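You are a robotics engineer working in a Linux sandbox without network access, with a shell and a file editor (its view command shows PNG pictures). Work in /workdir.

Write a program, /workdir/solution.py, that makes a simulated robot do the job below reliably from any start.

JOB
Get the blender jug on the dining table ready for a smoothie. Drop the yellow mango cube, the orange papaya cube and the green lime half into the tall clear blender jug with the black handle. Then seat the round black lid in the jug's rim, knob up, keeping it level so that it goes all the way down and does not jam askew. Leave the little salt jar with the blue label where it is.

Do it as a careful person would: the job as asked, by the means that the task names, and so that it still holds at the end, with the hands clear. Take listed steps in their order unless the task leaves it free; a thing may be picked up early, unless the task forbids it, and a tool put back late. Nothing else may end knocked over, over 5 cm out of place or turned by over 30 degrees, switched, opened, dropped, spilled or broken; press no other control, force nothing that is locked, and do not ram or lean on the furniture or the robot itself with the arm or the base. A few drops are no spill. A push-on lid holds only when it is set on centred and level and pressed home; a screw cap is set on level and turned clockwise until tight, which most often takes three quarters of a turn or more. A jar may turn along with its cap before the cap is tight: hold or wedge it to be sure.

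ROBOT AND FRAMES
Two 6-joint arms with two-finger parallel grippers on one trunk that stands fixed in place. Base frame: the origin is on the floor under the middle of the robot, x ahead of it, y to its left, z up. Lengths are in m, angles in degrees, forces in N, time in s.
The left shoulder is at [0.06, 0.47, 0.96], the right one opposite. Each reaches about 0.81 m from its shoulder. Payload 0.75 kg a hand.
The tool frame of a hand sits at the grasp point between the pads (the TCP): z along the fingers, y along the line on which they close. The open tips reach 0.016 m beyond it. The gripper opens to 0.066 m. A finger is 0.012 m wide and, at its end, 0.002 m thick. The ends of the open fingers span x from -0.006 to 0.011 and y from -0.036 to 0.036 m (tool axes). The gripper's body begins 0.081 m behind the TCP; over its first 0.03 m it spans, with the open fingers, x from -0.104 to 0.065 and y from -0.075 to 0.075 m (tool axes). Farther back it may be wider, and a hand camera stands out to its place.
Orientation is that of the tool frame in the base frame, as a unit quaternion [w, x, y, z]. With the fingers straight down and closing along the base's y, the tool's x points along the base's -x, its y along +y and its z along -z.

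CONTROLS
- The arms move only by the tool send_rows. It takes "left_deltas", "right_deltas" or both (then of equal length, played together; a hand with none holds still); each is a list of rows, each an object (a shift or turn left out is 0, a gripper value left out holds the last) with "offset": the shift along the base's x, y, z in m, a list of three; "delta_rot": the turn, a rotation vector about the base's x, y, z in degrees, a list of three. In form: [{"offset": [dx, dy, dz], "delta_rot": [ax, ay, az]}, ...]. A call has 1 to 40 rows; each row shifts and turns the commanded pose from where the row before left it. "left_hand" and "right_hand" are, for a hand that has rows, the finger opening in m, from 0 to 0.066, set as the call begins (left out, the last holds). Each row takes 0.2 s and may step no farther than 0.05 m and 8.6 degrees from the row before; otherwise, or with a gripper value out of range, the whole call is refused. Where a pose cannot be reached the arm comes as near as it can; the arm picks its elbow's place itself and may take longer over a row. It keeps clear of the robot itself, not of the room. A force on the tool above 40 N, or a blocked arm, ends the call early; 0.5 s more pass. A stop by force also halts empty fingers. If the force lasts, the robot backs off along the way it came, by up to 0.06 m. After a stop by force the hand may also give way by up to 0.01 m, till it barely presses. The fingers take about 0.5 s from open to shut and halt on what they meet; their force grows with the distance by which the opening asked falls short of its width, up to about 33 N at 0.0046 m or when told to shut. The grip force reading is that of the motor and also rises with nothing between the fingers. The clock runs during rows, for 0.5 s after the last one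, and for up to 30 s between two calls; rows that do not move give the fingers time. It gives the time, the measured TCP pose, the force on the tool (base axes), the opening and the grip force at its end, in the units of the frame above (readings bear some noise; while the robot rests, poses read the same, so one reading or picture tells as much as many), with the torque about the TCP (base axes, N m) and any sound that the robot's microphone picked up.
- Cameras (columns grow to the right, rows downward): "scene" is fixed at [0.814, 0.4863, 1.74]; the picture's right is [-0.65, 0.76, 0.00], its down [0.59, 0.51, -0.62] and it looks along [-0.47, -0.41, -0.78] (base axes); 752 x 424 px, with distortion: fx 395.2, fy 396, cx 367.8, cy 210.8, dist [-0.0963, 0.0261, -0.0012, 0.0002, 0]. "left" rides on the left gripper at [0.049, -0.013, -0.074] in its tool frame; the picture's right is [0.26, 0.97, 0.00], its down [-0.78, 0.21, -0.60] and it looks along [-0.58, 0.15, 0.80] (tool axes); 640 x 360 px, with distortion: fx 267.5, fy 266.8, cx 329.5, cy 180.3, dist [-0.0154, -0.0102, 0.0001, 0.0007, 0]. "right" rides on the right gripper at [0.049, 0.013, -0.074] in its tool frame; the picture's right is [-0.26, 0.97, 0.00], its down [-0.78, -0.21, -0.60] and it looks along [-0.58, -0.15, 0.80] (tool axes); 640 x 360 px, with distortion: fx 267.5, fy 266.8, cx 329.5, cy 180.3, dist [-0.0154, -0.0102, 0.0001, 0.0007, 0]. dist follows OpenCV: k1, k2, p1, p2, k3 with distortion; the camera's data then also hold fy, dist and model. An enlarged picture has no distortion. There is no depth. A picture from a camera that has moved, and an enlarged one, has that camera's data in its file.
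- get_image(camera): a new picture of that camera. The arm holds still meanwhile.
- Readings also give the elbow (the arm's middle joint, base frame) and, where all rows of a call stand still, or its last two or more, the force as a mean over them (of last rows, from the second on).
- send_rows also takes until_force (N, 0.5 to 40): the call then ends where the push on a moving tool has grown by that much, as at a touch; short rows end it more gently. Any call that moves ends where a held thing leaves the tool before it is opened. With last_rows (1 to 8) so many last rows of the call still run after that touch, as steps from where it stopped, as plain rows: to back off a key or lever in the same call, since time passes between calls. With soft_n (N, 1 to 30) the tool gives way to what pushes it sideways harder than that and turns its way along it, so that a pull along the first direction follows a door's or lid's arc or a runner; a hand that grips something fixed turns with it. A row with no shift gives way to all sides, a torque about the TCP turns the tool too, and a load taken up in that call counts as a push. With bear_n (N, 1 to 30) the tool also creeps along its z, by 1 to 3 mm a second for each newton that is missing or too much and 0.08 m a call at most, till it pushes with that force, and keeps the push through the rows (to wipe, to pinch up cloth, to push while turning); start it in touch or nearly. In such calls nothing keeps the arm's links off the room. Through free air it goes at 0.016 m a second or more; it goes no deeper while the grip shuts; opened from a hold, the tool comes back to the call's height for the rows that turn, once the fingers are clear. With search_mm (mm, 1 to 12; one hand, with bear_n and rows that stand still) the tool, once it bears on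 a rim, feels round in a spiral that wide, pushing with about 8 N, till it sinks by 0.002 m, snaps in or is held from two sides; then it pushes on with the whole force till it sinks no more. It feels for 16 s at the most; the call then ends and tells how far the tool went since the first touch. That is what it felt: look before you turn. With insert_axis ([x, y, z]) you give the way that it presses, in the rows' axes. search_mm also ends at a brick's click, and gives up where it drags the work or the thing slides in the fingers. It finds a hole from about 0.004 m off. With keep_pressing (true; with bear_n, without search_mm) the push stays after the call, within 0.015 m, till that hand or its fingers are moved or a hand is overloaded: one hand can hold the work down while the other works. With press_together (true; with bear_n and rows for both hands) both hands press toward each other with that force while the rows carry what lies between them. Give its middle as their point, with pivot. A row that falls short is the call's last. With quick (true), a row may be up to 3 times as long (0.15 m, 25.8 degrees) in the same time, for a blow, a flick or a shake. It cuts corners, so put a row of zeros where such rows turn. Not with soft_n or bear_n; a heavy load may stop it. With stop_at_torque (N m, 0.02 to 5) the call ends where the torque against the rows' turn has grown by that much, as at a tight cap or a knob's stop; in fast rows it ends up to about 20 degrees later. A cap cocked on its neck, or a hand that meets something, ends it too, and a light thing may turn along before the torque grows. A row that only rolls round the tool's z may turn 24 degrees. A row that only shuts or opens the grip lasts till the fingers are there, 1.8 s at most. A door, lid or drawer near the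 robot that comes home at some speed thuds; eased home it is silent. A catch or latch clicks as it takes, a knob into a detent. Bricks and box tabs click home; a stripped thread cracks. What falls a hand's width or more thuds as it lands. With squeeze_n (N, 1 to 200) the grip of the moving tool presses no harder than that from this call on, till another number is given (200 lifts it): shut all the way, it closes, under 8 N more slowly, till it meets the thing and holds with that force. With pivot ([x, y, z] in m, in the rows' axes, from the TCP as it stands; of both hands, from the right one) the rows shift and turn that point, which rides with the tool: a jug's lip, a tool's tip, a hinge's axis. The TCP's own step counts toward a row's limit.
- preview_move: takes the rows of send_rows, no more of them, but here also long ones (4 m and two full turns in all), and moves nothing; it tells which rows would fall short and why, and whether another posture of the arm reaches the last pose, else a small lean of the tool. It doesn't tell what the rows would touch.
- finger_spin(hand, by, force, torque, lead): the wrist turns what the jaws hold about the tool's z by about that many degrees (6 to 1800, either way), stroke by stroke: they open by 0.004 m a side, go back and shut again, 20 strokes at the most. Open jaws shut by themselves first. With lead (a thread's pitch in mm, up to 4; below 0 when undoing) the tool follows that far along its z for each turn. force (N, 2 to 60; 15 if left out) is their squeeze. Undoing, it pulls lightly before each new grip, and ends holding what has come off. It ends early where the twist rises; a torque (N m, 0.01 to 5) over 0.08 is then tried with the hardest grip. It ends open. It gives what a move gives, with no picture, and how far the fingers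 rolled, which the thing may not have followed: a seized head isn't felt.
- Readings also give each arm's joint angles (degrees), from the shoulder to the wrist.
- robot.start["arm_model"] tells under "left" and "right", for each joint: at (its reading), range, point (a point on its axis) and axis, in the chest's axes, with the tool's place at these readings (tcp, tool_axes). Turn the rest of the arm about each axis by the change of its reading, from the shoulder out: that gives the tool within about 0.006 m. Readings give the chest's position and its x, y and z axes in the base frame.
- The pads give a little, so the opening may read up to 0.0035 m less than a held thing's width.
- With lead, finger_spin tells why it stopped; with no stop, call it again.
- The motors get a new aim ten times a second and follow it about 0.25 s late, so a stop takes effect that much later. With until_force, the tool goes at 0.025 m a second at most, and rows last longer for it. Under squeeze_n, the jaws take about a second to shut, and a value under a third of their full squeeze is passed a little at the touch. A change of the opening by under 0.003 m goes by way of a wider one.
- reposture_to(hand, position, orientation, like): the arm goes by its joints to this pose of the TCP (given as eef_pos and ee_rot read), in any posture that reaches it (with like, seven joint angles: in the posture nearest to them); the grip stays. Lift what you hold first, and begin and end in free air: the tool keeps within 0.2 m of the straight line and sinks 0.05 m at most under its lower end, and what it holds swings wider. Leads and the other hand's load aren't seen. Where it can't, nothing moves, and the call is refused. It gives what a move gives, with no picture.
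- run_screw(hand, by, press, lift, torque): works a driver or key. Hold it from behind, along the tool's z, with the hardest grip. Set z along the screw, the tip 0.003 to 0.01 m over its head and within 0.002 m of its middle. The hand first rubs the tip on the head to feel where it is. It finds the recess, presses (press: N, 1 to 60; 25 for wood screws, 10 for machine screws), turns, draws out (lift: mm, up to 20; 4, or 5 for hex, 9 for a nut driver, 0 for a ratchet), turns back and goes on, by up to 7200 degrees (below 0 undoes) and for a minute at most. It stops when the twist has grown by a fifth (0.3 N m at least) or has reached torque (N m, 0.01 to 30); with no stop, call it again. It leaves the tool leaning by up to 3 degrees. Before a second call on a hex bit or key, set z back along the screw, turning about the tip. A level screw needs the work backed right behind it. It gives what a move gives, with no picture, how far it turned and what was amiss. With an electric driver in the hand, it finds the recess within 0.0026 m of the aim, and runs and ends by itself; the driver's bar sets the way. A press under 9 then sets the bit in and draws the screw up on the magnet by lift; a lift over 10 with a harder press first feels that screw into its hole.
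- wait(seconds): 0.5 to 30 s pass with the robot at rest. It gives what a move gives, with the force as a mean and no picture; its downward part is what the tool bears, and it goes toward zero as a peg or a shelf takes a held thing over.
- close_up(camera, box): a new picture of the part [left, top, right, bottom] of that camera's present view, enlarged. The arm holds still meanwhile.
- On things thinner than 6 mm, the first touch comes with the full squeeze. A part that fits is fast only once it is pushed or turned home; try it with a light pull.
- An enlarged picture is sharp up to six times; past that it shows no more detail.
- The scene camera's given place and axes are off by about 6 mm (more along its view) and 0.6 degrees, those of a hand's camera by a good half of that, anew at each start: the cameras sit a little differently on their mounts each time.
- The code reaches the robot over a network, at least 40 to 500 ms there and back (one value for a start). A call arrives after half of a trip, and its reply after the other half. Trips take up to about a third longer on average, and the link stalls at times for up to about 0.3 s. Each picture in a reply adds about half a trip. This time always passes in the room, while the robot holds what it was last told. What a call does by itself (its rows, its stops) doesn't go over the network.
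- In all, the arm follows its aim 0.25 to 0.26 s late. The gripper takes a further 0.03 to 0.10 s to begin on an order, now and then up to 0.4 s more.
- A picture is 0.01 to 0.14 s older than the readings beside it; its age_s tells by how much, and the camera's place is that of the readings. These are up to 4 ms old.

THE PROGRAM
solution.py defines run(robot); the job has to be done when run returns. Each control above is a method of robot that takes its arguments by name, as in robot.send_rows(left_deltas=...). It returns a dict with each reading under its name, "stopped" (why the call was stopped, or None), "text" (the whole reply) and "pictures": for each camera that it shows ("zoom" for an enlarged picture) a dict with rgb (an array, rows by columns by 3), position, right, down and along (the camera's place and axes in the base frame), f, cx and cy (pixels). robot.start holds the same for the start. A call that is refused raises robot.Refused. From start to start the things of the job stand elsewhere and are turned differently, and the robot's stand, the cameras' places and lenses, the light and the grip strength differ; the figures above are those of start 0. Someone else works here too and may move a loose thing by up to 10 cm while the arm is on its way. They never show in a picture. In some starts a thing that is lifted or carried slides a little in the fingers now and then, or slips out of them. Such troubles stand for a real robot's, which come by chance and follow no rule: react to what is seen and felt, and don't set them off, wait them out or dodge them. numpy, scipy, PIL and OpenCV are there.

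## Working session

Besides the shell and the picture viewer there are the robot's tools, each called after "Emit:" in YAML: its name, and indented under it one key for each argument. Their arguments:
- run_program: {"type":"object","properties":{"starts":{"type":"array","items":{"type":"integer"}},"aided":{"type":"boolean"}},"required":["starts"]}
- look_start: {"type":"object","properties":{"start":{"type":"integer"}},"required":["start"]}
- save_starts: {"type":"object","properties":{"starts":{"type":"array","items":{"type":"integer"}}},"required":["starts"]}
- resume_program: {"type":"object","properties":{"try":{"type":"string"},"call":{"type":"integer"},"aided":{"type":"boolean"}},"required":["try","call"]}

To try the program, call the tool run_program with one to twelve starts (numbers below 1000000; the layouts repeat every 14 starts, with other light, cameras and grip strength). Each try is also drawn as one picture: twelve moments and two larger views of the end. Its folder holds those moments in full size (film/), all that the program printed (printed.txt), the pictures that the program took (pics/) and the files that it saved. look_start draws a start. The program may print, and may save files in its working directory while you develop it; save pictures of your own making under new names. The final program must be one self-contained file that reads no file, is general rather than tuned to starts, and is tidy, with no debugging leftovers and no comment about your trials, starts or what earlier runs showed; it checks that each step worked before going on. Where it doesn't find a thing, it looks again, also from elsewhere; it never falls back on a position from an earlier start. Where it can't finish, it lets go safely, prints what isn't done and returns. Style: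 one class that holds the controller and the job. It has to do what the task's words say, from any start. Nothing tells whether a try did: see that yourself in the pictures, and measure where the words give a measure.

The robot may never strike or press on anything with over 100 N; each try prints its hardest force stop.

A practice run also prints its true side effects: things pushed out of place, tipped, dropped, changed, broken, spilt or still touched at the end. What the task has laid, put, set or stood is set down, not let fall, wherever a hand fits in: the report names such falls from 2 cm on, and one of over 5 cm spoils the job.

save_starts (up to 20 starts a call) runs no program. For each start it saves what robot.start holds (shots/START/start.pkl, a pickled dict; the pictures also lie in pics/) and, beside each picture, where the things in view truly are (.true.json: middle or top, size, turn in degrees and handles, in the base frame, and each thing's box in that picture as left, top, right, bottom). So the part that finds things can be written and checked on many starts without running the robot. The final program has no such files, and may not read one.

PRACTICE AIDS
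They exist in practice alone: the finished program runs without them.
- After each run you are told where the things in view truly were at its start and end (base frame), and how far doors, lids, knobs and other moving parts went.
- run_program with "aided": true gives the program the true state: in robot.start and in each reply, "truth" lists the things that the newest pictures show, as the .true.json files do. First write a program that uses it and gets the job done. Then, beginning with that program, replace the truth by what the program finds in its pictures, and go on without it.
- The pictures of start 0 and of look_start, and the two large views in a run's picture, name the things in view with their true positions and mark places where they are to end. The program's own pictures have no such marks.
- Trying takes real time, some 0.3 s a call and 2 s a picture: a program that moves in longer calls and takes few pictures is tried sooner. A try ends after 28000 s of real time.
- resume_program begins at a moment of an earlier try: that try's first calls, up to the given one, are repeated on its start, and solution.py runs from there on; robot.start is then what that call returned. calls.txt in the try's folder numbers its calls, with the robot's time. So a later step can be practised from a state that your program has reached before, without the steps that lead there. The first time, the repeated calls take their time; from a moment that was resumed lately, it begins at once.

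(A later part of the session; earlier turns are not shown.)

```bash
cd /workdir; cat src/f_job.py | sed -n 1,420p
```

```text
# ---------------------------------------------------------------- the job

TRIES = 5
ON_TABLE = (0.02, 0.02, 0.004, 0.01, 0.01, 1e-3)  # spread of a pose that is sought on the table
ANYWHERE = (0.02, 0.02, 0.02, 0.06, 0.06, 1e-3)
STANDOFFS = ((0.12, 0.025), (0.04, 0.005), (0.0, 0.004))  # how far back from a grasp the hand looks; the miss allowed
HIGH_OVER_RIM, LOW_OVER_RIM = 0.075, 0.02  # where a fruit is carried to, and where it is let go
SEAT = (JUG_HEIGHT - PLUG_DEPTH) * UP  # the seated lid's foot, from the jug's
HOVER, NEAR, HOME = PLUG_DEPTH + 0.035, PLUG_DEPTH + 0.007, -0.004  # heights of the lid above its seat
STEEPEST_TILT = 62 * DEG  # any more and the hand's camera touches the lid


class SmoothieJob:
    """Holds the controller of both arms, what is known of the table, and the steps of the job."""

    def __init__(self, robot):
        self.robot = robot
        self.state = robot.start
        self.command = {hand: self.joints(hand) for hand in HANDS}
        self.lag = {hand: LAG.copy() for hand in HANDS}
        self.held = dict.fromkeys(HANDS)
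        self.load = {hand: np.zeros((0, 4)) for hand in HANDS}  # balls that cover what a hand holds
        self.grip_pose = {}  # where a held thing's foot and its axis lie in the tool frame
        self.mount = {hand: Fit(np.zeros(6), share=0.6) for hand in HANDS}  # errors of the hand cameras' places
        self.scene_shift = np.zeros(3)  # takes the scene camera's frame to that of the arms
        self.cameras = {}  # the newest whole view of each camera
        self.things = {}  # the poses of what stands on the table
        self.lost = set()  # things that are no longer where they were last seen
        self.scene_spots = {}  # where the newest scene picture plainly showed things, without the shift
        self.handle = np.arange(0, 360, 20) * DEG
        self.jug_seen_by = {}  # the jug's pose in each camera that watches the lid go on
        self.failed_grasps = collections.defaultdict(list)  # the tool axes with which a thing could not be taken
        self.in_jug = set()
        self.lid_seated = False

    # ------------------------------------------------------------ moving

    def pose(self, hand):
        w, x, y, z = self.state[hand + "_ee_rot"]
        return np.array(self.state[hand + "_eef_pos"], float), Rotation.from_quat([x, y, z, w]).as_matrix()

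    def joints(self, hand):
        twist = self.state[hand + "_joint angles"][4] * DEG
        return joint_angles(hand, *self.pose(hand), -twist if hand == "left" else twist)

    def wait(self, seconds):
        self.state = self.robot.wait(seconds=seconds)

    def send(self, hand, commands, **options):
        """Commands joint angles one after the other and lets the arm come to rest. False if it was stopped."""
        rows = []
        for command in commands:
            rows += rows_between(hand, self.command[hand], command)
            self.command[hand] = command
        rows.append({"offset": [0.0, 0.0, 0.0]})
        for first in range(0, len(rows), 40):
            self.state = self.robot.send_rows(**{hand + "_deltas": rows[first:first + 40]}, **options)
            if self.state["stopped"]:
                self.command[hand] = self.joints(hand)
                return False
        return True

    def follow(self, hand, path, step=0.035):
        """Goes through joint angles, commanding each joint ahead by what its friction and sag hold it back."""
        start = previous = self.joints(hand)
        lead = self.command[hand] - start
        backward, moved, commands = np.zeros(6, int), np.zeros(6, bool), []
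        for goal in path:
            moving = np.abs(goal - previous) * LEVERS > 0.0004
            backward = np.where(moving, goal < previous, backward)
            lead = np.where(moving, -self.lag[hand][backward, range(6)], lead)
            count = int(1.4 * travel(goal - previous) / step) + 1
            shares = np.arange(1, count + 1) / count
            eased = shares - 0.1 * np.sin(2 * np.pi * shares)
            commands += [previous + (goal - previous) * moving * share + lead for share in eased]
            previous, moved = goal, moved | moving
        if not self.send(hand, commands):
            return False
        if not self.feels_table(hand):
            self.learn_lag(hand, start, previous, backward, moved)
        return True

    def learn_lag(self, hand, start, goal, backward, moved):
        """Refines the lag of the joints that were moved, from where they have come to rest."""
        lag, reached, usual_gap = self.lag[hand], self.joints(hand), LAG[1] - LAG[0]
        this_way, other_way, sign = (backward, range(6)), (1 - backward, range(6)), 2 * backward - 1
        surprise = (reached - self.command[hand] - lag[this_way]) * moved
        stuck = moved & (np.abs(reached - start) < 0.3 * np.abs(goal - start))
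        lag[this_way] += surprise + 0.08 * stuck * sign * usual_gap
        lag[other_way] += surprise * (np.abs(goal - start) > 3 * DEG)  # a long move changes the sag, both ways
        gap = np.clip(sign * (lag[this_way] - lag[other_way]), 0.2 * usual_gap, 2 * usual_gap)
        lag[other_way] = lag[this_way] - sign * gap

    def fingertip_height(self, hand):
        position, axes = self.pose(hand)
        return position[2] + FINGERTIP * axes[2, 2]

    def feels_table(self, hand):
        """Whether the fingertips are low and pushed up harder than the joints' friction can make it seem."""
        return self.fingertip_height(hand) < TABLE + 0.008 and self.state[hand + "_ft_force"][2] > 13

    def settle(self, hand, goal, tolerance):
        for _ in range(4):
            if np.linalg.norm(tool_pose(hand, goal)[0] - self.pose(hand)[0]) < tolerance or self.feels_table(hand):
                break
            if not self.follow(hand, [goal]):
                return False
        return True

    def move(self, hand, goal, tolerance=0.006, ignore=None, step=0.035):
        """Goes to joint angles by a way that keeps clear of things. False if there is none or the arm was stopped."""
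        for slowing in (1, 2, 3):
            path = None if goal is None else self.route(hand, goal, ignore)
            if path is None:
                return False
            if self.follow(hand, path, step / slowing) and self.settle(hand, goal, tolerance):
                return True
            if not self.stopped_by_friction(hand):
                break
        return False

    def stopped_by_friction(self, hand):
        """Whether the last stop was for the force that a stretched arm reads, with nothing near enough to touch."""
        joints = self.joints(hand)
        return ("force" in (self.state["stopped"] or "") and joints[2] < EASY_ELBOW + 15 * DEG
                and self.clearance(hand, joints)[0] > 0.015)

    def shift(self, hand, offset, step=0.02):
        """Moves the tool by an offset, or by as much of it as can be reached."""
        position, axes = self.pose(hand)
        now = self.joints(hand)
        for share in (1.0, 0.7, 0.4, 0.2):
            if np.linalg.norm(position + share * offset - HAND * axes[:, 2] - SHOULDERS[hand]) < REACH + 0.004:
                return self.follow(hand, [joint_angles(hand, position + share * offset, axes, now[3])], step)
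        return False

    def back_off(self, hand, distance=0.06):
        """Draws the hand back along its fingers and upward."""
        return self.shift(hand, distance * unit(0.7 * UP - self.pose(hand)[1][:, 2]))

    def park(self, hand):
        goal = reaching_upright(hand, SHOULDERS[hand] + (0.24, 0.0, 0.2))
        return travel(goal - self.joints(hand)) < 0.03 or self.move(hand, goal, 0.03, step=0.045)

    def on_jug(self, name):
        return name in self.things and self.things[name][2] > TABLE + 0.1

    def obstacles(self, ignore):
        """Upright cylinders (x, y, radius, top) that cover the things."""
        sizes = {"jug": (JUG_RADIUS, JUG_HEIGHT), "lid": (LID_RADIUS, 0.04), "salt": (JAR_RADIUS, JAR_HEIGHT)}
        cylinders = [(*SHOULDERS["left"][:2], 0.0, TABLE - 1)]
        for name, pose in self.things.items():
            if name == ignore:
                continue
            radius, height = sizes.get(name, (0.025, 0.027))
            top = self.things["lid"][2] + 0.005 if name == "jug" and self.on_jug("lid") else pose[2] + height
            cylinders.append((*pose[:2], radius, top))
            if name == "jug":
                handles = [pose[:3] + 0.095 * level_direction(yaw) for yaw in self.handle]
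                cylinders += [(x, y, 0.025, TABLE + 0.187) for x, y, _ in handles]
        return np.array(cylinders)

    def clearance(self, hand, joints, ignore=None, table=True):
        """The least gap from the arm and its load to the things and the other arm, for rows of joint angles."""
        middles, radii = arm_balls(hand, joints, self.load[hand])
        cylinders = self.obstacles(ignore)
        beside = np.linalg.norm(middles[:, :, None, :2] - cylinders[:, :2], axis=-1) - cylinders[:, 2]
        above = middles[:, :, 2:] - cylinders[:, 3]
        gaps = (np.hypot(beside.clip(0), above.clip(0)) + np.maximum(beside, above).clip(max=0)).min(-1)
        others, other_radii = arm_balls(OTHER[hand], self.joints(OTHER[hand]), self.load[OTHER[hand]])
        gaps = np.minimum(gaps, (np.linalg.norm(middles[:, :, None] - others[0], axis=-1) - other_radii).min(-1))
        if table:
            gaps = np.minimum(gaps, middles[:, :, 2] - TABLE)
        return (gaps - radii).min(-1)

    def waypoints(self, hand, ends):
        """Joint angles to go by between two others: above and behind each, and high and drawn in."""
        points, poses = [], [tool_pose(hand, end) for end in ends]
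        for end, (position, axes) in zip(ends, poses):
            for offset in (0.06 * UP, 0.14 * UP, 0.22 * UP, -0.08 * axes[:, 2], 0.1 * UP - 0.12 * axes[:, 2]):
                points.append(reaching(hand, position + offset, axes))
        tilt = min(np.arctan2(np.hypot(*axes[:2, 2]), -axes[2, 2]) for _, axes in poses)
        for azimuth in np.linspace(ends[0][0], ends[1][0], 3):
            for radius, height in ((0.3, 1.02), (0.3, 1.16), (0.45, 1.02), (0.45, 1.14), (0.58, 1.13), (0.66, 1.12)):
                spot = SHOULDERS[hand] * (1, 1, 0) + radius * level_direction(azimuth) + height * UP
                points.append(reaching_upright(hand, spot, tilt))
        return [point for point in points if point is not None]

    def route(self, hand, goal, ignore):
        """The cheapest path to the goal over waypoints, or None. Nearness to things and strain cost extra."""
        ends = np.array([self.joints(hand), goal])
        nodes = np.array([*ends, *self.waypoints(hand, ends)]) if travel(goal - ends[0]) > 0.02 else ends
        end_gaps, end_places = self.clearance(hand, ends, ignore), arm_frames(hand, ends)[2]
        queue, visited = [(0.0, 0.0, [0])], set()
        while queue:
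            _, cost, path = heapq.heappop(queue)
            if path[-1] == 1:
                return list(nodes[path[1:]])
            if path[-1] in visited:
                continue
            visited.add(path[-1])
            samples = np.linspace(nodes[path[-1]], nodes, 24, axis=1).reshape(-1, 6)
            gaps = self.clearance(hand, samples, ignore)
            from_ends = np.linalg.norm(arm_frames(hand, samples)[2][:, None] - end_places, axis=-1)
            needed = np.minimum((end_gaps + 0.15 * from_ends).min(1) - 0.006, 0.025)
            free = (gaps > needed).reshape(len(nodes), -1).all(1)
            extra = (((0.06 - gaps).clip(0) / 0.02) ** 2 + strain(samples)).reshape(len(nodes), -1).mean(1)
            costs = cost + travel(nodes - nodes[path[-1]]) * (1 + extra) + 0.08
            for k in np.flatnonzero(free):
                if k not in visited:
                    heapq.heappush(queue, (costs[k] + travel(goal - nodes[k]), costs[k], path + [int(k)]))
        return None

    # ------------------------------------------------------------ gripping

    def set_fingers(self, hand, opening, **options):
        return self.send(hand, [self.command[hand]], **{hand + "_hand": opening}, **options)

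    def grip(self, hand, name):
        """Shuts the fingers on a thing and lifts it. False if they come up empty."""
        self.set_fingers(hand, 0.0, squeeze_n=200 if name == "lid" else 15)
        position, axes = self.pose(hand)
        foot = self.things.pop(name)[:3]
        if name == "lid":
            balls = [(*(foot + 0.056 * level_direction(a) + 0.016 * UP), 0.018) for a in np.arange(0, 360, 30) * DEG]
        else:
            balls = [(*(foot + 0.012 * UP), 0.028 if name == "lime" else 0.02)]
        self.held[hand], self.load[hand] = name, np.array(balls)
        self.load[hand][:, :3] = (self.load[hand][:, :3] - position) @ axes
        self.grip_pose[hand] = (foot - position) @ axes, UP @ axes
        if name == "lid" and abs(self.state[hand + "_gripper_width"] - KNOB_WIDTH) > 0.006:
            self.release(hand)
        self.shift(hand, 0.05 * (UP if name == "lid" else -axes[:, 2]), 0.015)
        return self.holds(hand)

    def holds(self, hand):
        """Whether the hand still has its load; if it has not, it is opened."""
        if self.held[hand] and (self.state["stopped"] or self.state[hand + "_finger_force"] < 2):
            self.set_fingers(hand, 0.0)
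            self.wait(1.5)
        if self.held[hand] and self.state[hand + "_gripper_width"] < 0.012:
            self.release(hand)
        return self.held[hand] is not None

    def release(self, hand):
        self.held[hand], self.load[hand] = None, np.zeros((0, 4))
        for _ in range(3):
            self.set_fingers(hand, OPEN)
            if self.state[hand + "_gripper_width"] > OPEN - 0.003:
                break

    def load_pose(self, hand):
        """Where the foot of the held thing is, and where its axis points."""
        position, axes = self.pose(hand)
        return position + axes @ self.grip_pose[hand][0], axes @ self.grip_pose[hand][1]

    def placing(self, hand, foot, levelling=1.0):
        """Joint angles that bring the held thing's foot to a place, upright as far as the levelling says."""
        axes = turn(levelling * np.cross(self.load_pose(hand)[1], UP)) @ self.pose(hand)[1]
        for _ in range(3):
            position = foot - axes @ self.grip_pose[hand][0]
            ahead = axes[:, 2] if axes[2, 2] > -0.97 else -axes[:, 0]
            axes = turn(UP * (bearing(hand, position) - np.arctan2(ahead[1], ahead[0]))) @ axes
        return reaching(hand, foot - axes @ self.grip_pose[hand][0], axes)

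    def put_down(self, hand, near):
        """Sets the held thing down on a free part of the table, close to a place if it can."""
        options = []
        for spot in itertools.product(np.arange(0.35, 0.56, 0.04), np.arange(-0.22, 0.35, 0.04), [TABLE]):
            above, down = (self.placing(hand, np.array(spot) + height * UP) for height in (0.05, -0.002))
            if above is not None and down is not None:
                gap = self.clearance(hand, [above, down], table=False).min()
                options.append((np.linalg.norm(spot[:2] - near[:2]) + 20 * max(0.05 - gap, 0), spot, above, down))
        for _, spot, above, down in sorted(options, key=lambda option: option[0])[:3]:
            if self.move(hand, above) and self.follow(hand, [down], 0.008):
                self.things[self.held[hand]] = upright(spot)
                self.release(hand)
                return self.back_off(hand)
            if not self.holds(hand):
                break
        return False

    # ------------------------------------------------------------ looking

    def view_of(self, camera, picture):
        """A picture with its camera's place corrected and the robot's own parts marked as hidden."""
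        view = make_view(picture)
        if camera == "scene":
            view["origin"] += self.scene_shift
        else:
            position, axes = self.pose(camera)
            view["origin"] -= axes @ self.mount[camera].pose[:3]
            for side in (1, -1):
                corners = finger_outline(side, self.state[camera + "_gripper_width"])
                root = [corners[k] + (corners[k] - corners[tip]) * more
                        for k, tip in ((0, 1), (4, 3)) for more in (0.3, 0.7, 1)]
                paint(view, view["hidden"], position + np.vstack([corners, root]) @ axes.T, view["f"][0] / 70)
        ball = rounded_box((2, 2, 2), 1) - UP
        for hand in set(HANDS) - {camera}:
            middles, radii = arm_balls(hand, self.joints(hand), np.zeros((0, 4)))
            for middle, radius in zip(middles[0], radii):
                paint(view, view["hidden"], middle + ball * (radius + 0.008))
        return view

    def check_mount(self, hand, picture):
        """Finds from the fingers in a picture where the camera truly sits on its hand."""
        view, (position, axes) = make_view(picture), self.pose(hand)
        view["origin"], view["axes"] = (view["origin"] - position) @ axes, axes.T @ view["axes"]
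        edges = finger_edges(view, self.state[hand + "_gripper_width"])
        fit = best_fit(view, edges, [np.zeros(6)], (0.004, 0.004, 0.004, 0.003, 0.003, 0.006), 0.008)
        if fit.share > self.mount[hand].share:
            self.mount[hand] = fit

    def look(self, camera, picture=None):
        picture = picture or self.robot.get_image(camera=camera)["pictures"][camera]
        if camera in HANDS and self.held[camera] is None and self.mount[camera].share < 0.85:
            self.check_mount(camera, picture)
        self.cameras[camera] = self.view_of(camera, picture)
        return self.cameras[camera]

    def zoom(self, camera, foot, height, radius):
        """An enlarged view of an upright cylinder; the camera has not moved since its last whole view."""
        whole = self.cameras[camera]
        pixels = project(whole, foot + lathe((radius, -0.02), (radius, height), steps=12))
        size = whole["hidden"].shape[::-1]
        low = np.clip(pixels.min(0), 0, np.subtract(size, 40))
        box = [int(edge) for edge in (*low, *np.clip(pixels.max(0), low + 40, size))]
        return self.view_of(camera, self.robot.close_up(camera=camera, box=box)["pictures"]["zoom"])

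    def without_lid(self, view, pose=None):
        """The view with the lid counted as hidden: at a given pose, or else if it is held or on the jug."""
        if pose is None and self.on_jug("lid"):
            pose = self.things["lid"]
        for hand in HANDS:
            if pose is None and self.held[hand] == "lid":
                pose = upright(self.load_pose(hand)[0])
        if pose is None:
            return view
        return dict(view, hidden=paint(view, view["hidden"].copy(), place(pose, np.vstack(LID)), view["f"][0] / 100))

    def locate(self, view, name):
        """The jug's or the lid's pose in a view, sought at its last place and then all over the table, or None."""
        view = self.without_lid(view)
        edges, parts = (jug_edges(view), [FOOT]) if name == "jug" else (lid_edges(view), LID)
        if name in self.things:
            fit = best_fit(view, edges, [self.things[name]], ON_TABLE, 0.012)
            if fit.share > 0.68 and fit.found > 40:
                return fit.pose
        guesses = [upright(spot) for spot in dark_places(view, parts, WORK_AREA, 8)]
        fit = best_fit(view, edges, guesses, ON_TABLE, 0.015)
        return fit.pose if fit.share > 0.6 and fit.found > (90 if name == "jug" else 50) else None

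    def sightings(self, view, names):
        """The poses of the named things that a view shows on the table. Notes the fruit that it shows in the jug."""
        found = {name: self.locate(view, name) for name in {"jug", "lid"} & {"jug", *names}}
        jug = self.things.get("jug") if found["jug"] is None else found["jug"]
        found = {name: standing(pose) for name, pose in found.items() if pose is not None and name in names}
        for name, middle in colour_patches(view):
            if name in names and name not in found and (jug is None or not is_in_jug(view, middle, jug)):
                found[name] = standing(middle)
        if jug is not None:
            self.note_contents(view, jug, names - set(found))
        return found

    def note_contents(self, view, jug, names):
        for name, middle in colour_patches(view, 0.35):
            name = "mango" if name == "salt" else name  # the glass can pass for the salt jar's body
            if name in names and not self.knows(name) and is_in_jug(view, middle, jug):
                self.in_jug.add(name)
                self.things.pop(name, None)

    def loose_things(self):
        """The things that are to be sought on the table."""
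        names = {"jug", "lid", "salt", *FRUITS} - set(self.held.values()) - self.in_jug
        if "mango" in self.held.values():  # held in the air, it can pass for the salt jar's cap
            names.remove("salt")
        return {name for name in names if not self.on_jug(name)}

    def survey(self, picture=None):
        """Brings what is known of the table up to date with the scene camera."""
        view, names = self.look("scene", picture), self.loose_things()
        found, last_jug = self.sightings(view, names), self.things.get("jug")
        self.scene_spots = {}
        for name in names & {*found, *self.things}:
            pose = found.get(name, self.things.get(name))
            around = pose[:3] + lathe((0.05 if name in ("jug", "lid") else 0.015, 0.02), steps=12)
            plain = visible(view, project(view, around)).mean() > 0.7
            if name in found and (plain or name not in self.things or name in self.lost
                                  or np.linalg.norm(pose[:2] - self.things[name][:2]) > 0.01):
                self.things[name] = np.r_[pose[:5], self.things.get(name, pose)[5]]
                self.lost.discard(name)
                if plain:
                    self.scene_spots[name] = pose[:3] - self.scene_shift
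            elif name not in found and plain:
                self.lost.add(name)
        if "jug" in found and (last_jug is None or np.linalg.norm(found["jug"][:2] - last_jug[:2]) > 0.01):
            self.study_jug(first=last_jug is None)

    def study_jug(self, first):
        """Finds the handle in an enlarged view. The jug's size also shows how far off the scene camera's height is."""
        view = self.without_lid(self.zoom("scene", self.things["jug"][:3], JUG_HEIGHT + 0.01, 0.125))
        fit = best_fit(view, jug_edges(view), [self.things["jug"]], (0.02, 0.02, 0.012, 0.012, 0.012, 1e-3), 0.01)
        self.handle = handle_directions(view, fit.pose) if fit.share > 0.6 else np.arange(0, 360, 20) * DEG
        if first and fit.share > 0.7:
            self.scene_shift[2] += TABLE - fit.pose[2]
            self.survey()

    def watching(self, hand):
        """Joint angles from which the hand's camera sees the whole jug between its fingers, from several sides."""
        rim = self.things["jug"][:3] + JUG_HEIGHT * UP
        for azimuth in bearing(hand, rim) + np.array([0, -20, 20, -40, 40]) * DEG:
            for distance, tilt in itertools.product((0.215, 0.26), (22 * DEG, 30 * DEG)):
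                position = rim - distance * level_direction(azimuth) + distance * np.tan(45 * DEG - tilt) * UP
                joints = reaching(hand, position + 0.01 * UP, tool_axes(azimuth, tilt))
                if joints is not None and self.clearance(hand, joints)[0] > 0.04:
                    yield joints
                    break
```

```bash
cd /workdir; cat src/f_job.py | sed -n 420,835p
```

```text
    def lookouts(self, name):
        """Hands with joint angles from which to search the table, and for a fruit first the jug."""
        if name in FRUITS and "jug" in self.things:
            yield from ((hand, next(self.watching(hand), None)) for hand in HANDS)
        for radius, azimuth in itertools.product((0.28, 0.42), (-45, -15, -75, 10)):
            for hand, side in (("left", 1), ("right", -1)):
                spot = SHOULDERS[hand] + radius * level_direction(side * azimuth * DEG) + 0.21 * UP
                yield hand, reaching_upright(hand, spot)

    def knows(self, name):
        return name in self.in_jug or (name in self.things and name not in self.lost)

    def find(self, name, looks=18):
        """Makes sure where a thing is: by the scene camera and, if that fails, by the hands' cameras from elsewhere."""
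        self.survey()
        if name in FRUITS and not self.knows(name) and self.knows("jug"):
            self.note_contents(self.zoom("scene", self.things["jug"][:3], JUG_HEIGHT, 0.1), self.things["jug"], {name})
        for hand, joints in itertools.islice(self.lookouts(name), looks):
            if self.knows(name):
                break
            if self.held[hand] is None and self.move(hand, joints, 0.03):
                missing = {other for other in self.loose_things() if not self.knows(other)}
                found = self.sightings(self.look(hand), missing)
                self.things.update(found)
                self.lost -= set(found)
                self.park(hand)
        return self.knows(name)

    def note_salt(self, view, middles):
        """Takes the salt jar's place from a close look, if that is better than what is known of it."""
        if not middles or "salt" in self.scene_spots:
            return
        steep = unit(middles[0] - view["origin"])[2] < -0.55
        if "salt" not in self.things or steep and np.linalg.norm(middles[0][:2] - self.things["salt"][:2]) < 0.12:
            self.things["salt"] = standing(middles[0])

    def look_closely(self, hand, name, spread):
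        """A thing's pose as the hand's camera sees it, or None. The spread is the doubt in its height."""
        view, last = self.look(hand), self.things[name]
        if name == "lid":
            edges, sigma = lid_edges(view, with_knob=True), (0.02, 0.02, spread, 0.06, 0.06, 1e-3)
            fit = best_fit(view, edges, [last], sigma, 0.012, retries=120)
            if fit.score < 25:
                spots = dark_places(view, LID, [last[:2] - 0.12, last[:2] + 0.12], 6)
                fit = best_fit(view, edges, [upright(spot) for spot in spots], sigma, 0.012, retries=60)
            return fit.pose if fit.share > 0.55 and fit.score > 25 else None
        patches = colour_patches(view)
        self.note_salt(view, [middle for kind, middle in patches if kind == "salt"])
        middles = [middle for kind, middle in patches if kind == name and np.linalg.norm(middle[:2] - last[:2]) < 0.15]
        if not middles:
            return None
        line = middles[0] - view["origin"]
        guess = standing(middles[0])[:3] + line * (last[2] - TABLE) / line[2]
        shapes, yaws = (DOMES, [0]) if name == "lime" else (CUBES, np.arange(0, 180, 30) * DEG)
        sigma = (0.01, 0.01, spread, 0.02, 0.02, 1e-3 if name == "lime" else 0.5)
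        fits = [best_fit(view, fruit_edges(view, name, shape), [upright(guess, yaw) for yaw in yaws], sigma, 0.006)
                for shape in shapes]
        fit = max(fits, key=lambda fit: fit.share + 0.1 * (fit is fits[0]))
        return fit.pose if fit.share > 0.5 else upright(guess, last[5])

    def align_scene(self, name, limit):
        """Shifts the scene camera's frame so that it has a thing where the hand has just seen it."""
        if name in self.scene_spots:
            change = (self.things[name][:3] - self.scene_spots[name] - self.scene_shift) * (1, 1, 0)
            if np.linalg.norm(change) < limit and np.linalg.norm((self.scene_shift + change)[:2]) < 0.045:
                self.scene_shift += change
                for other in set(self.things) - {name}:
                    self.things[other][:3] += change

    # ------------------------------------------------------------ picking up

    def grasp_point(self, name, axes):
        """Where the tool must be to hold a thing with these axes."""
        pose = self.things[name]
        if name == "lid":
            return pose[:3] + (KNOB_MIDDLE + 0.004) * UP - axes @ (PADS + 0.002 * UP)
        return pose[:3] + 0.0125 * UP - axes @ PADS

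    def approach(self, hand, name, grasp, standoff):
        """Joint angles that stand back from a grasp, which is a swing from the arm's plane and a tilt."""
        axes = tool_axes(bearing(hand, self.things[name]) + grasp[0], grasp[1])
        return reaching(hand, self.grasp_point(name, axes) - standoff * axes[:, 2], axes)

    def choose_grasp(self, hand, name, tilts):
        """The best grasp, after its cost: clear of other things, upright, and square on a cube."""
        pose, now, best = self.things[name], self.pose(hand)[1], (np.inf, None)
        for swing, tilt in itertools.product(sorted(np.arange(-90, 91, 7.5) * DEG, key=abs), tilts):
            azimuth = bearing(hand, pose) + swing
            askew = abs((azimuth - pose[5] + 45 * DEG) % (90 * DEG) - 45 * DEG) if name in ("mango", "papaya") else 0
            axes = tool_axes(azimuth, tilt)
            cost = 0.5 * abs(swing) + tilt + (askew / (12 * DEG)) ** 2 + 0.1 * np.linalg.norm(axes - now)
            cost += sum(np.exp(-4 * np.sum((axes - failed) ** 2)) for failed in self.failed_grasps[name])
            if cost < best[0]:
                joints = [self.approach(hand, name, (swing, tilt), standoff) for standoff in (-0.01, 0.04, 0.08, 0.13)]
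                if all(angles is not None for angles in joints):
                    gap = self.clearance(hand, joints, name, table=False).min()
                    cost += (max(0.04 - gap, 0) / 0.012) ** 2 + 2 * np.ptp(np.array(joints)[:, 3])
                    cost += 0.4 * strain(joints).max()
                    if gap > 0.004 and cost < best[0]:
                        best = (cost, (swing, tilt))
        return best

    def take(self, hand, name, tilts):
        """Steers the hand onto a thing, looking at it from ever closer, then grips and lifts it."""
        stage, grasp, table = 0, None, -np.inf
        for _ in range(14):
            standoff, allowed = STANDOFFS[stage]
            if grasp is None or self.approach(hand, name, grasp, standoff) is None:
                grasp = self.choose_grasp(hand, name, tilts)[1]
            if grasp is None or not self.move(hand, self.approach(hand, name, grasp, standoff), allowed / 2,
                                              name if stage else None, 0.035 if stage < 2 else 0.012):
                break
            if self.feels_table(hand):
                self.things[name][2] = table = max(self.fingertip_height(hand) - 0.001, self.things[name][2] + 0.001)
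                continue
            aimed = self.things[name].copy()
            if stage == 0:
                self.survey()
            seen = self.look_closely(hand, name, 0.005 if stage else 0.012)
            if seen is not None:
                seen[2] = max(seen[2], table)
                self.things[name] = seen
                self.lost.discard(name)
                self.align_scene(name, 0.012 if stage else 0.04)
            elif stage == 0 and np.linalg.norm(self.things[name][:2] - aimed[:2]) < 0.02:
                self.lost.add(name)
                break
            elif stage == 2 and self.failed_grasps[name]:  # the fingers will tell whether it is there
                return self.grip(hand, name)
            position, axes = self.pose(hand)
            wanted = self.grasp_point(name, axes) - standoff * axes[:, 2]
            miss = np.inf if seen is None else np.linalg.norm(wanted - position)
            if stage == 0:
                stage, grasp = int(miss < allowed), None
            elif miss < allowed and stage == 2:
                return self.grip(hand, name)
            elif miss < allowed:
                stage += 1
            elif miss > 0.03 or (stage == 2 and miss > 0.009):
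                self.failed_grasps[name].append(axes)
                self.back_off(hand, 0.04)
                stage, grasp = (0, None) if miss > 0.03 else (1, grasp)
        self.failed_grasps[name].append(self.pose(hand)[1])
        if stage:
            self.back_off(hand)
        return False

    # ------------------------------------------------------------ fruit

    def over_rim(self, hand, rim, least_height):
        """Joint angles that hold a fruit over the middle of the rim, as low as leaves the hand clear of it; or None."""
        ring = rim + lathe((JUG_RADIUS, 0.0), steps=36)
        for short, more in itertools.product((0.0, 0.012, 0.025), (0.0, 0.01, 0.02, 0.03, 0.045, -0.015)):
            spot = rim - short * level_direction(bearing(hand, rim)) + (least_height + more) * UP
            joints = reaching_upright(hand, spot, 30 * DEG)
            if joints is not None:
                middles, radii = arm_balls(hand, joints, np.zeros((0, 4)))
                if (np.linalg.norm(middles[0, :, None] - ring, axis=-1).min(1) - radii).min() > 0.02:
                    return joints
        return None

    def rim_from_fruit(self, hand):
        """The middle of the rim in the arm's frame, corrected by where the newest scene picture has the held fruit.

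        The fingers hide a part of the fruit, so the picture is trusted only as much as the arm's readings.
        """
        rim, fruit = self.things["jug"][:3] + JUG_HEIGHT * UP, self.pose(hand)[0]
        seen = held_fruit(self.cameras["scene"], self.held[hand], fruit)
        return rim if seen is None else rim + (fruit - seen) / 2

    def drop_in_jug(self, hand):
        """Carries the held fruit over the jug, and lets it go from low down once the jug is seen to be under it."""
        rim, height = self.things["jug"][:3] + JUG_HEIGHT * UP, HIGH_OVER_RIM
        for _ in range(2 * TRIES):
            arrived = self.move(hand, self.over_rim(hand, rim, height), 0.005,
                                step=0.035 if height == HIGH_OVER_RIM else 0.015)
            if not self.holds(hand) or not self.find("jug"):
                return False
            aimed, rim = rim, self.rim_from_fruit(hand)
            miss = np.linalg.norm(rim - aimed)
            if arrived and height == LOW_OVER_RIM and miss < 0.012:
                self.release(hand)
                self.shift(hand, 0.04 * UP)
                return True
            height = LOW_OVER_RIM if arrived and miss < 0.03 else HIGH_OVER_RIM
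        return False

    def add_fruit(self, name):
        """Gets a fruit into the jug, picking it up anew as often as it slips or lands beside it."""
        tilts, dropped = np.arange(0, 51, 5) * DEG, False
        for attempt in range(TRIES + 1):
            if not self.find(name, 6 if dropped else 18):
                return dropped
            if name in self.in_jug or attempt == TRIES or not self.knows("jug") and not self.find("jug"):
                break
            rim = self.things["jug"][:3] + JUG_HEIGHT * UP
            costs = {hand: self.choose_grasp(hand, name, tilts)[0]
                     + 100 * (self.over_rim(hand, rim, HIGH_OVER_RIM) is None) for hand in HANDS}
            hand = min(HANDS, key=costs.get)
            self.park(OTHER[hand])
            if self.take(hand, name, tilts):
                dropped = costs[hand] < 100 and self.drop_in_jug(hand)
                if self.holds(hand):
                    self.put_down(hand, np.array([0.38, 0.0]))
                    if self.held[hand]:
                        break
            self.park(hand)
        return name in self.in_jug

    # ------------------------------------------------------------ lid

    def seating_tilts(self, hand):
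        """The tilts of the fingers with which a hand can hold the lid level over the jug."""
        knob = self.things["jug"][:3] + SEAT + (HOVER + KNOB_MIDDLE + 0.015) * UP
        joints = reaching_upright(hand, knob, 25 * DEG, 48 * DEG)
        return [] if joints is None else np.arange(np.pi - joints[[1, 2, 4]].sum(), STEEPEST_TILT + 0.01, 4 * DEG)

    def measure_jug(self, camera):
        """Notes the jug's pose as one camera has it, from its newest whole view and then an enlarged one."""
        view = self.without_lid(self.cameras[camera])
        guesses = [self.things["jug"] + upright((x, y, 0)) for x, y in itertools.product((0, -0.016, 0.016), repeat=2)]
        rough = best_fit(view, jug_edges(view), guesses, ANYWHERE, 0.012, retries=30)
        view = self.without_lid(self.zoom(camera, rough.pose[:3], JUG_HEIGHT + 0.08, 0.085))
        fit = best_fit(view, jug_edges(view), [rough.pose, self.things["jug"]], ANYWHERE, 0.008)
        if fit.share > 0.62 and fit.found > 70:
            self.jug_seen_by[camera] = fit.pose
        return camera in self.jug_seen_by

    def post_watcher(self, watcher):
        """Brings a hand to watch the jug, and measures the jug in its view and in the scene's."""
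        self.jug_seen_by = {}
        if not self.find("jug"):
            return False
        for joints in itertools.islice(self.watching(watcher), 2):
            if self.move(watcher, joints, 0.02):
                self.wait(0.5)
                self.look(watcher)
                if self.measure_jug(watcher):
                    break
        self.measure_jug("scene")
        return bool(self.jug_seen_by)

    def measure_in(self, camera, expected, reach):
        """The lid's offset from its seat and its lean, with their covariance, from one picture; or None."""
        jug = self.jug_seen_by[camera]
        view = self.zoom(camera, jug[:3], JUG_HEIGHT + 0.08, 0.085)
        guess = np.r_[place(jug, SEAT + expected[:3]), jug[3:5] + expected[3:], 0.0]
        lid = best_fit(view, lid_edges(view), [guess], (0.02, 0.02, 0.02, 0.15, 0.15, 1e-3), reach, retries=50)
        if lid.share < 0.5 or lid.found < 30:
            return None
        view = self.without_lid(view, lid.pose)
        again = best_fit(view, jug_edges(view), [jug], (0.01, 0.01, 0.0005, 0.002, 0.002, 1e-3), 0.006)
        if again.share < 0.55 or again.found < 30:
            return None
        if np.linalg.norm(again.pose[:2] - jug[:2]) > 0.002:
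            jug = self.jug_seen_by[camera] = again.pose
        offset = (lid.pose[:3] - jug[:3]) @ turn([*jug[3:5], 0]) - SEAT
        line = np.r_[lid.pose[:3] - view["origin"], 0, 0]
        doubt = lid.covariance[:5, :5] + np.outer(line, line) * 0.005 ** 2 + np.diag(np.square([4e-4] * 3 + [0.01] * 2))
        return np.r_[offset, lid.pose[3:5] - jug[3:5]], doubt

    def measure_lid(self, expected, reach=0.008):
        """The lid's offset from its seat (x, y, z) and its lean (about x, y) from the watching cameras, or None."""
        results = [result for camera in self.jug_seen_by if (result := self.measure_in(camera, expected, reach))]
        if not results:
            return None
        weights = [np.linalg.inv(doubt) for _, doubt in results]
        return np.linalg.solve(sum(weights), sum(w @ value for w, (value, _) in zip(weights, results)))

    def measure_held_lid(self, hand, reach):
        """Measures the held lid, and sets the jug's place and the lid's lean in the hand to match."""
        foot, axis = self.load_pose(hand)
        measured = self.measure_lid(np.r_[foot - self.things["jug"][:3] - SEAT, np.cross(UP, axis)[:2]], reach)
        if measured is not None:
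            self.things["jug"][:3] = foot - measured[:3] - SEAT
            self.grip_pose[hand] = self.grip_pose[hand][0], turn([*measured[3:], 0]) @ UP @ self.pose(hand)[1]
        return measured

    def lid_at(self, hand, height, short=0.0):
        """Joint angles that hold the lid at a height over its seat, as level as the arm can, or None."""
        seat = self.things["jug"][:3] + SEAT
        foot = seat + height * UP - short * level_direction(bearing(hand, seat))
        return next((joints for levelling in (1.0, 0.7, 0.4, 0.0)
                     if (joints := self.placing(hand, foot, levelling)) is not None), None)

    def is_home(self, measured):
        return (measured is not None and np.linalg.norm(measured[:2]) < 0.008 and measured[2] < 0.003
                and np.linalg.norm(measured[3:]) < 2.2 * DEG)

    def line_up_lid(self, hand):
        """Brings the lid level and centred to just above the rim. False if that cannot be done or seen."""
        height = HOVER
        if not self.move(hand, self.lid_at(hand, height), 0.003, step=0.025):
            return False
        for attempt in range(9):
            measured = self.measure_held_lid(hand, 0.01 if attempt else 0.02) if self.holds(hand) else None
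            if measured is None:
                return False
            aside, lean = np.linalg.norm(measured[:2]), np.linalg.norm(measured[3:])
            if height == NEAR and aside < 0.0012 + 0.0002 * attempt and lean < (1 + 0.3 * attempt) * DEG:
                return True
            height = NEAR if aside < 0.012 and lean < 4 * DEG else HOVER
            goal = self.lid_at(hand, height)
            if goal is None or not (self.follow(hand, [goal], 0.01) and self.settle(hand, goal, 0.0009)):
                return False
        return False

    def press_lid_home(self, hand):
        """Lowers the lined-up lid into the rim and presses it lightly. Whether it is then seen to be home."""
        free_lag, home = self.lag[hand].copy(), False
        path = [self.lid_at(hand, height) for height in (PLUG_DEPTH, PLUG_DEPTH / 3, HOME)]
        for _ in range(3):
            if any(joints is None for joints in path) or not self.follow(hand, path, 0.004) or not self.holds(hand):
                break
            measured = self.measure_held_lid(hand, 0.008)
            if measured is None or measured[2] > PLUG_DEPTH - 0.003 or np.linalg.norm(measured[3:]) > 4 * DEG:
                break
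            if self.is_home(measured) and len(path) == 1:
                home = True
                break
            path = [self.lid_at(hand, min(measured[2], 0) + HOME)]
        self.lag[hand] = free_lag
        self.send(hand, [self.joints(hand) - free_lag.mean(0)])
        return home

    def seat_lid(self, hand):
        """Seats the held lid while the other hand and the scene camera watch, lets go and checks it."""
        for _ in range(3):
            if not self.holds(hand) or not self.move(hand, self.lid_at(hand, HOVER + 0.02, 0.2), 0.015):
                return
            if not self.holds(hand) or not self.post_watcher(OTHER[hand]):
                return
            if self.line_up_lid(hand) and self.press_lid_home(hand):
                self.release(hand)
                self.things["lid"] = upright(self.things["jug"][:3] + SEAT)
                self.back_off(hand, 0.07)
                self.park(hand)
                return
            self.shift(hand, 0.03 * UP)

    def check_lid(self):
        """Looks whether the lid, with no hand on it, sits in the rim; if it lies askew there, notes its pose."""
        measured = self.measure_lid(np.zeros(5), 0.012)
        self.lid_seated = self.is_home(measured)
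        if measured is not None:
            self.things["lid"] = np.r_[self.things["jug"][:3] + SEAT + measured[:3], measured[3:], 0.0]
        else:
            self.things.pop("lid", None)

    def close_jug(self):
        """Gets the lid seated, by way of a place on the table where the hand that reaches the jug can take it."""
        for _ in range(TRIES):
            if self.lid_seated or not (self.find("jug") and (self.knows("lid") or self.find("lid"))):
                return
            tilts = {hand: self.seating_tilts(hand) for hand in HANDS}
            able = [hand for hand in HANDS if len(tilts[hand])]
            if not able:
                return
            costs = {hand: self.choose_grasp(hand, "lid", tilts[hand])[0] for hand in HANDS}
            direct = min(costs.values()) < np.inf
            if not direct:
                tilts = dict.fromkeys(HANDS, np.arange(25, 61, 5) * DEG)
                costs = {hand: self.choose_grasp(hand, "lid", tilts[hand])[0] for hand in HANDS}
            hand = min(HANDS, key=costs.get)
            self.park(OTHER[hand])
            self.jug_seen_by = {}
            if self.take(hand, "lid", tilts[hand]) and direct:
                self.seat_lid(hand)
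            if self.holds(hand):
                self.park(OTHER[hand])
                if not self.put_down(hand, np.array([0.4, 0.3 * SHOULDERS[able[0]][1]])) and self.held[hand]:
                    return
            elif self.jug_seen_by:
                self.park(hand)
                self.check_lid()
            for hand in HANDS:
                self.park(hand)

    # ------------------------------------------------------------ all of it

    def finish(self):
        """Sets down whatever is still held and takes both hands clear."""
        for hand in HANDS:
            if self.holds(hand):
                self.put_down(hand, self.pose(hand)[0])
            self.park(hand)

    def run(self):
        added = []
        try:
            for hand in HANDS:
                self.look(hand, self.robot.start["pictures"][hand])
            self.survey(self.robot.start["pictures"]["scene"])
            self.find("salt", looks=1)
            added = [name for name in FRUITS if self.add_fruit(name)]
            if len(added) == len(FRUITS):
                self.close_jug()
        except self.robot.Refused as refusal:
            print("A call was refused:", refusal)
        self.finish()
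        for name in FRUITS:
            if name not in added:
                print(f"Not done: the {name} is not in the jug.")
            elif name not in self.in_jug:
                print(f"Not sure: the {name} was let go over the jug but not seen in it.")
        print("The lid is seated." if self.lid_seated else "Not done: the lid is not seated.")


def run(robot):
    SmoothieJob(robot).run()
```

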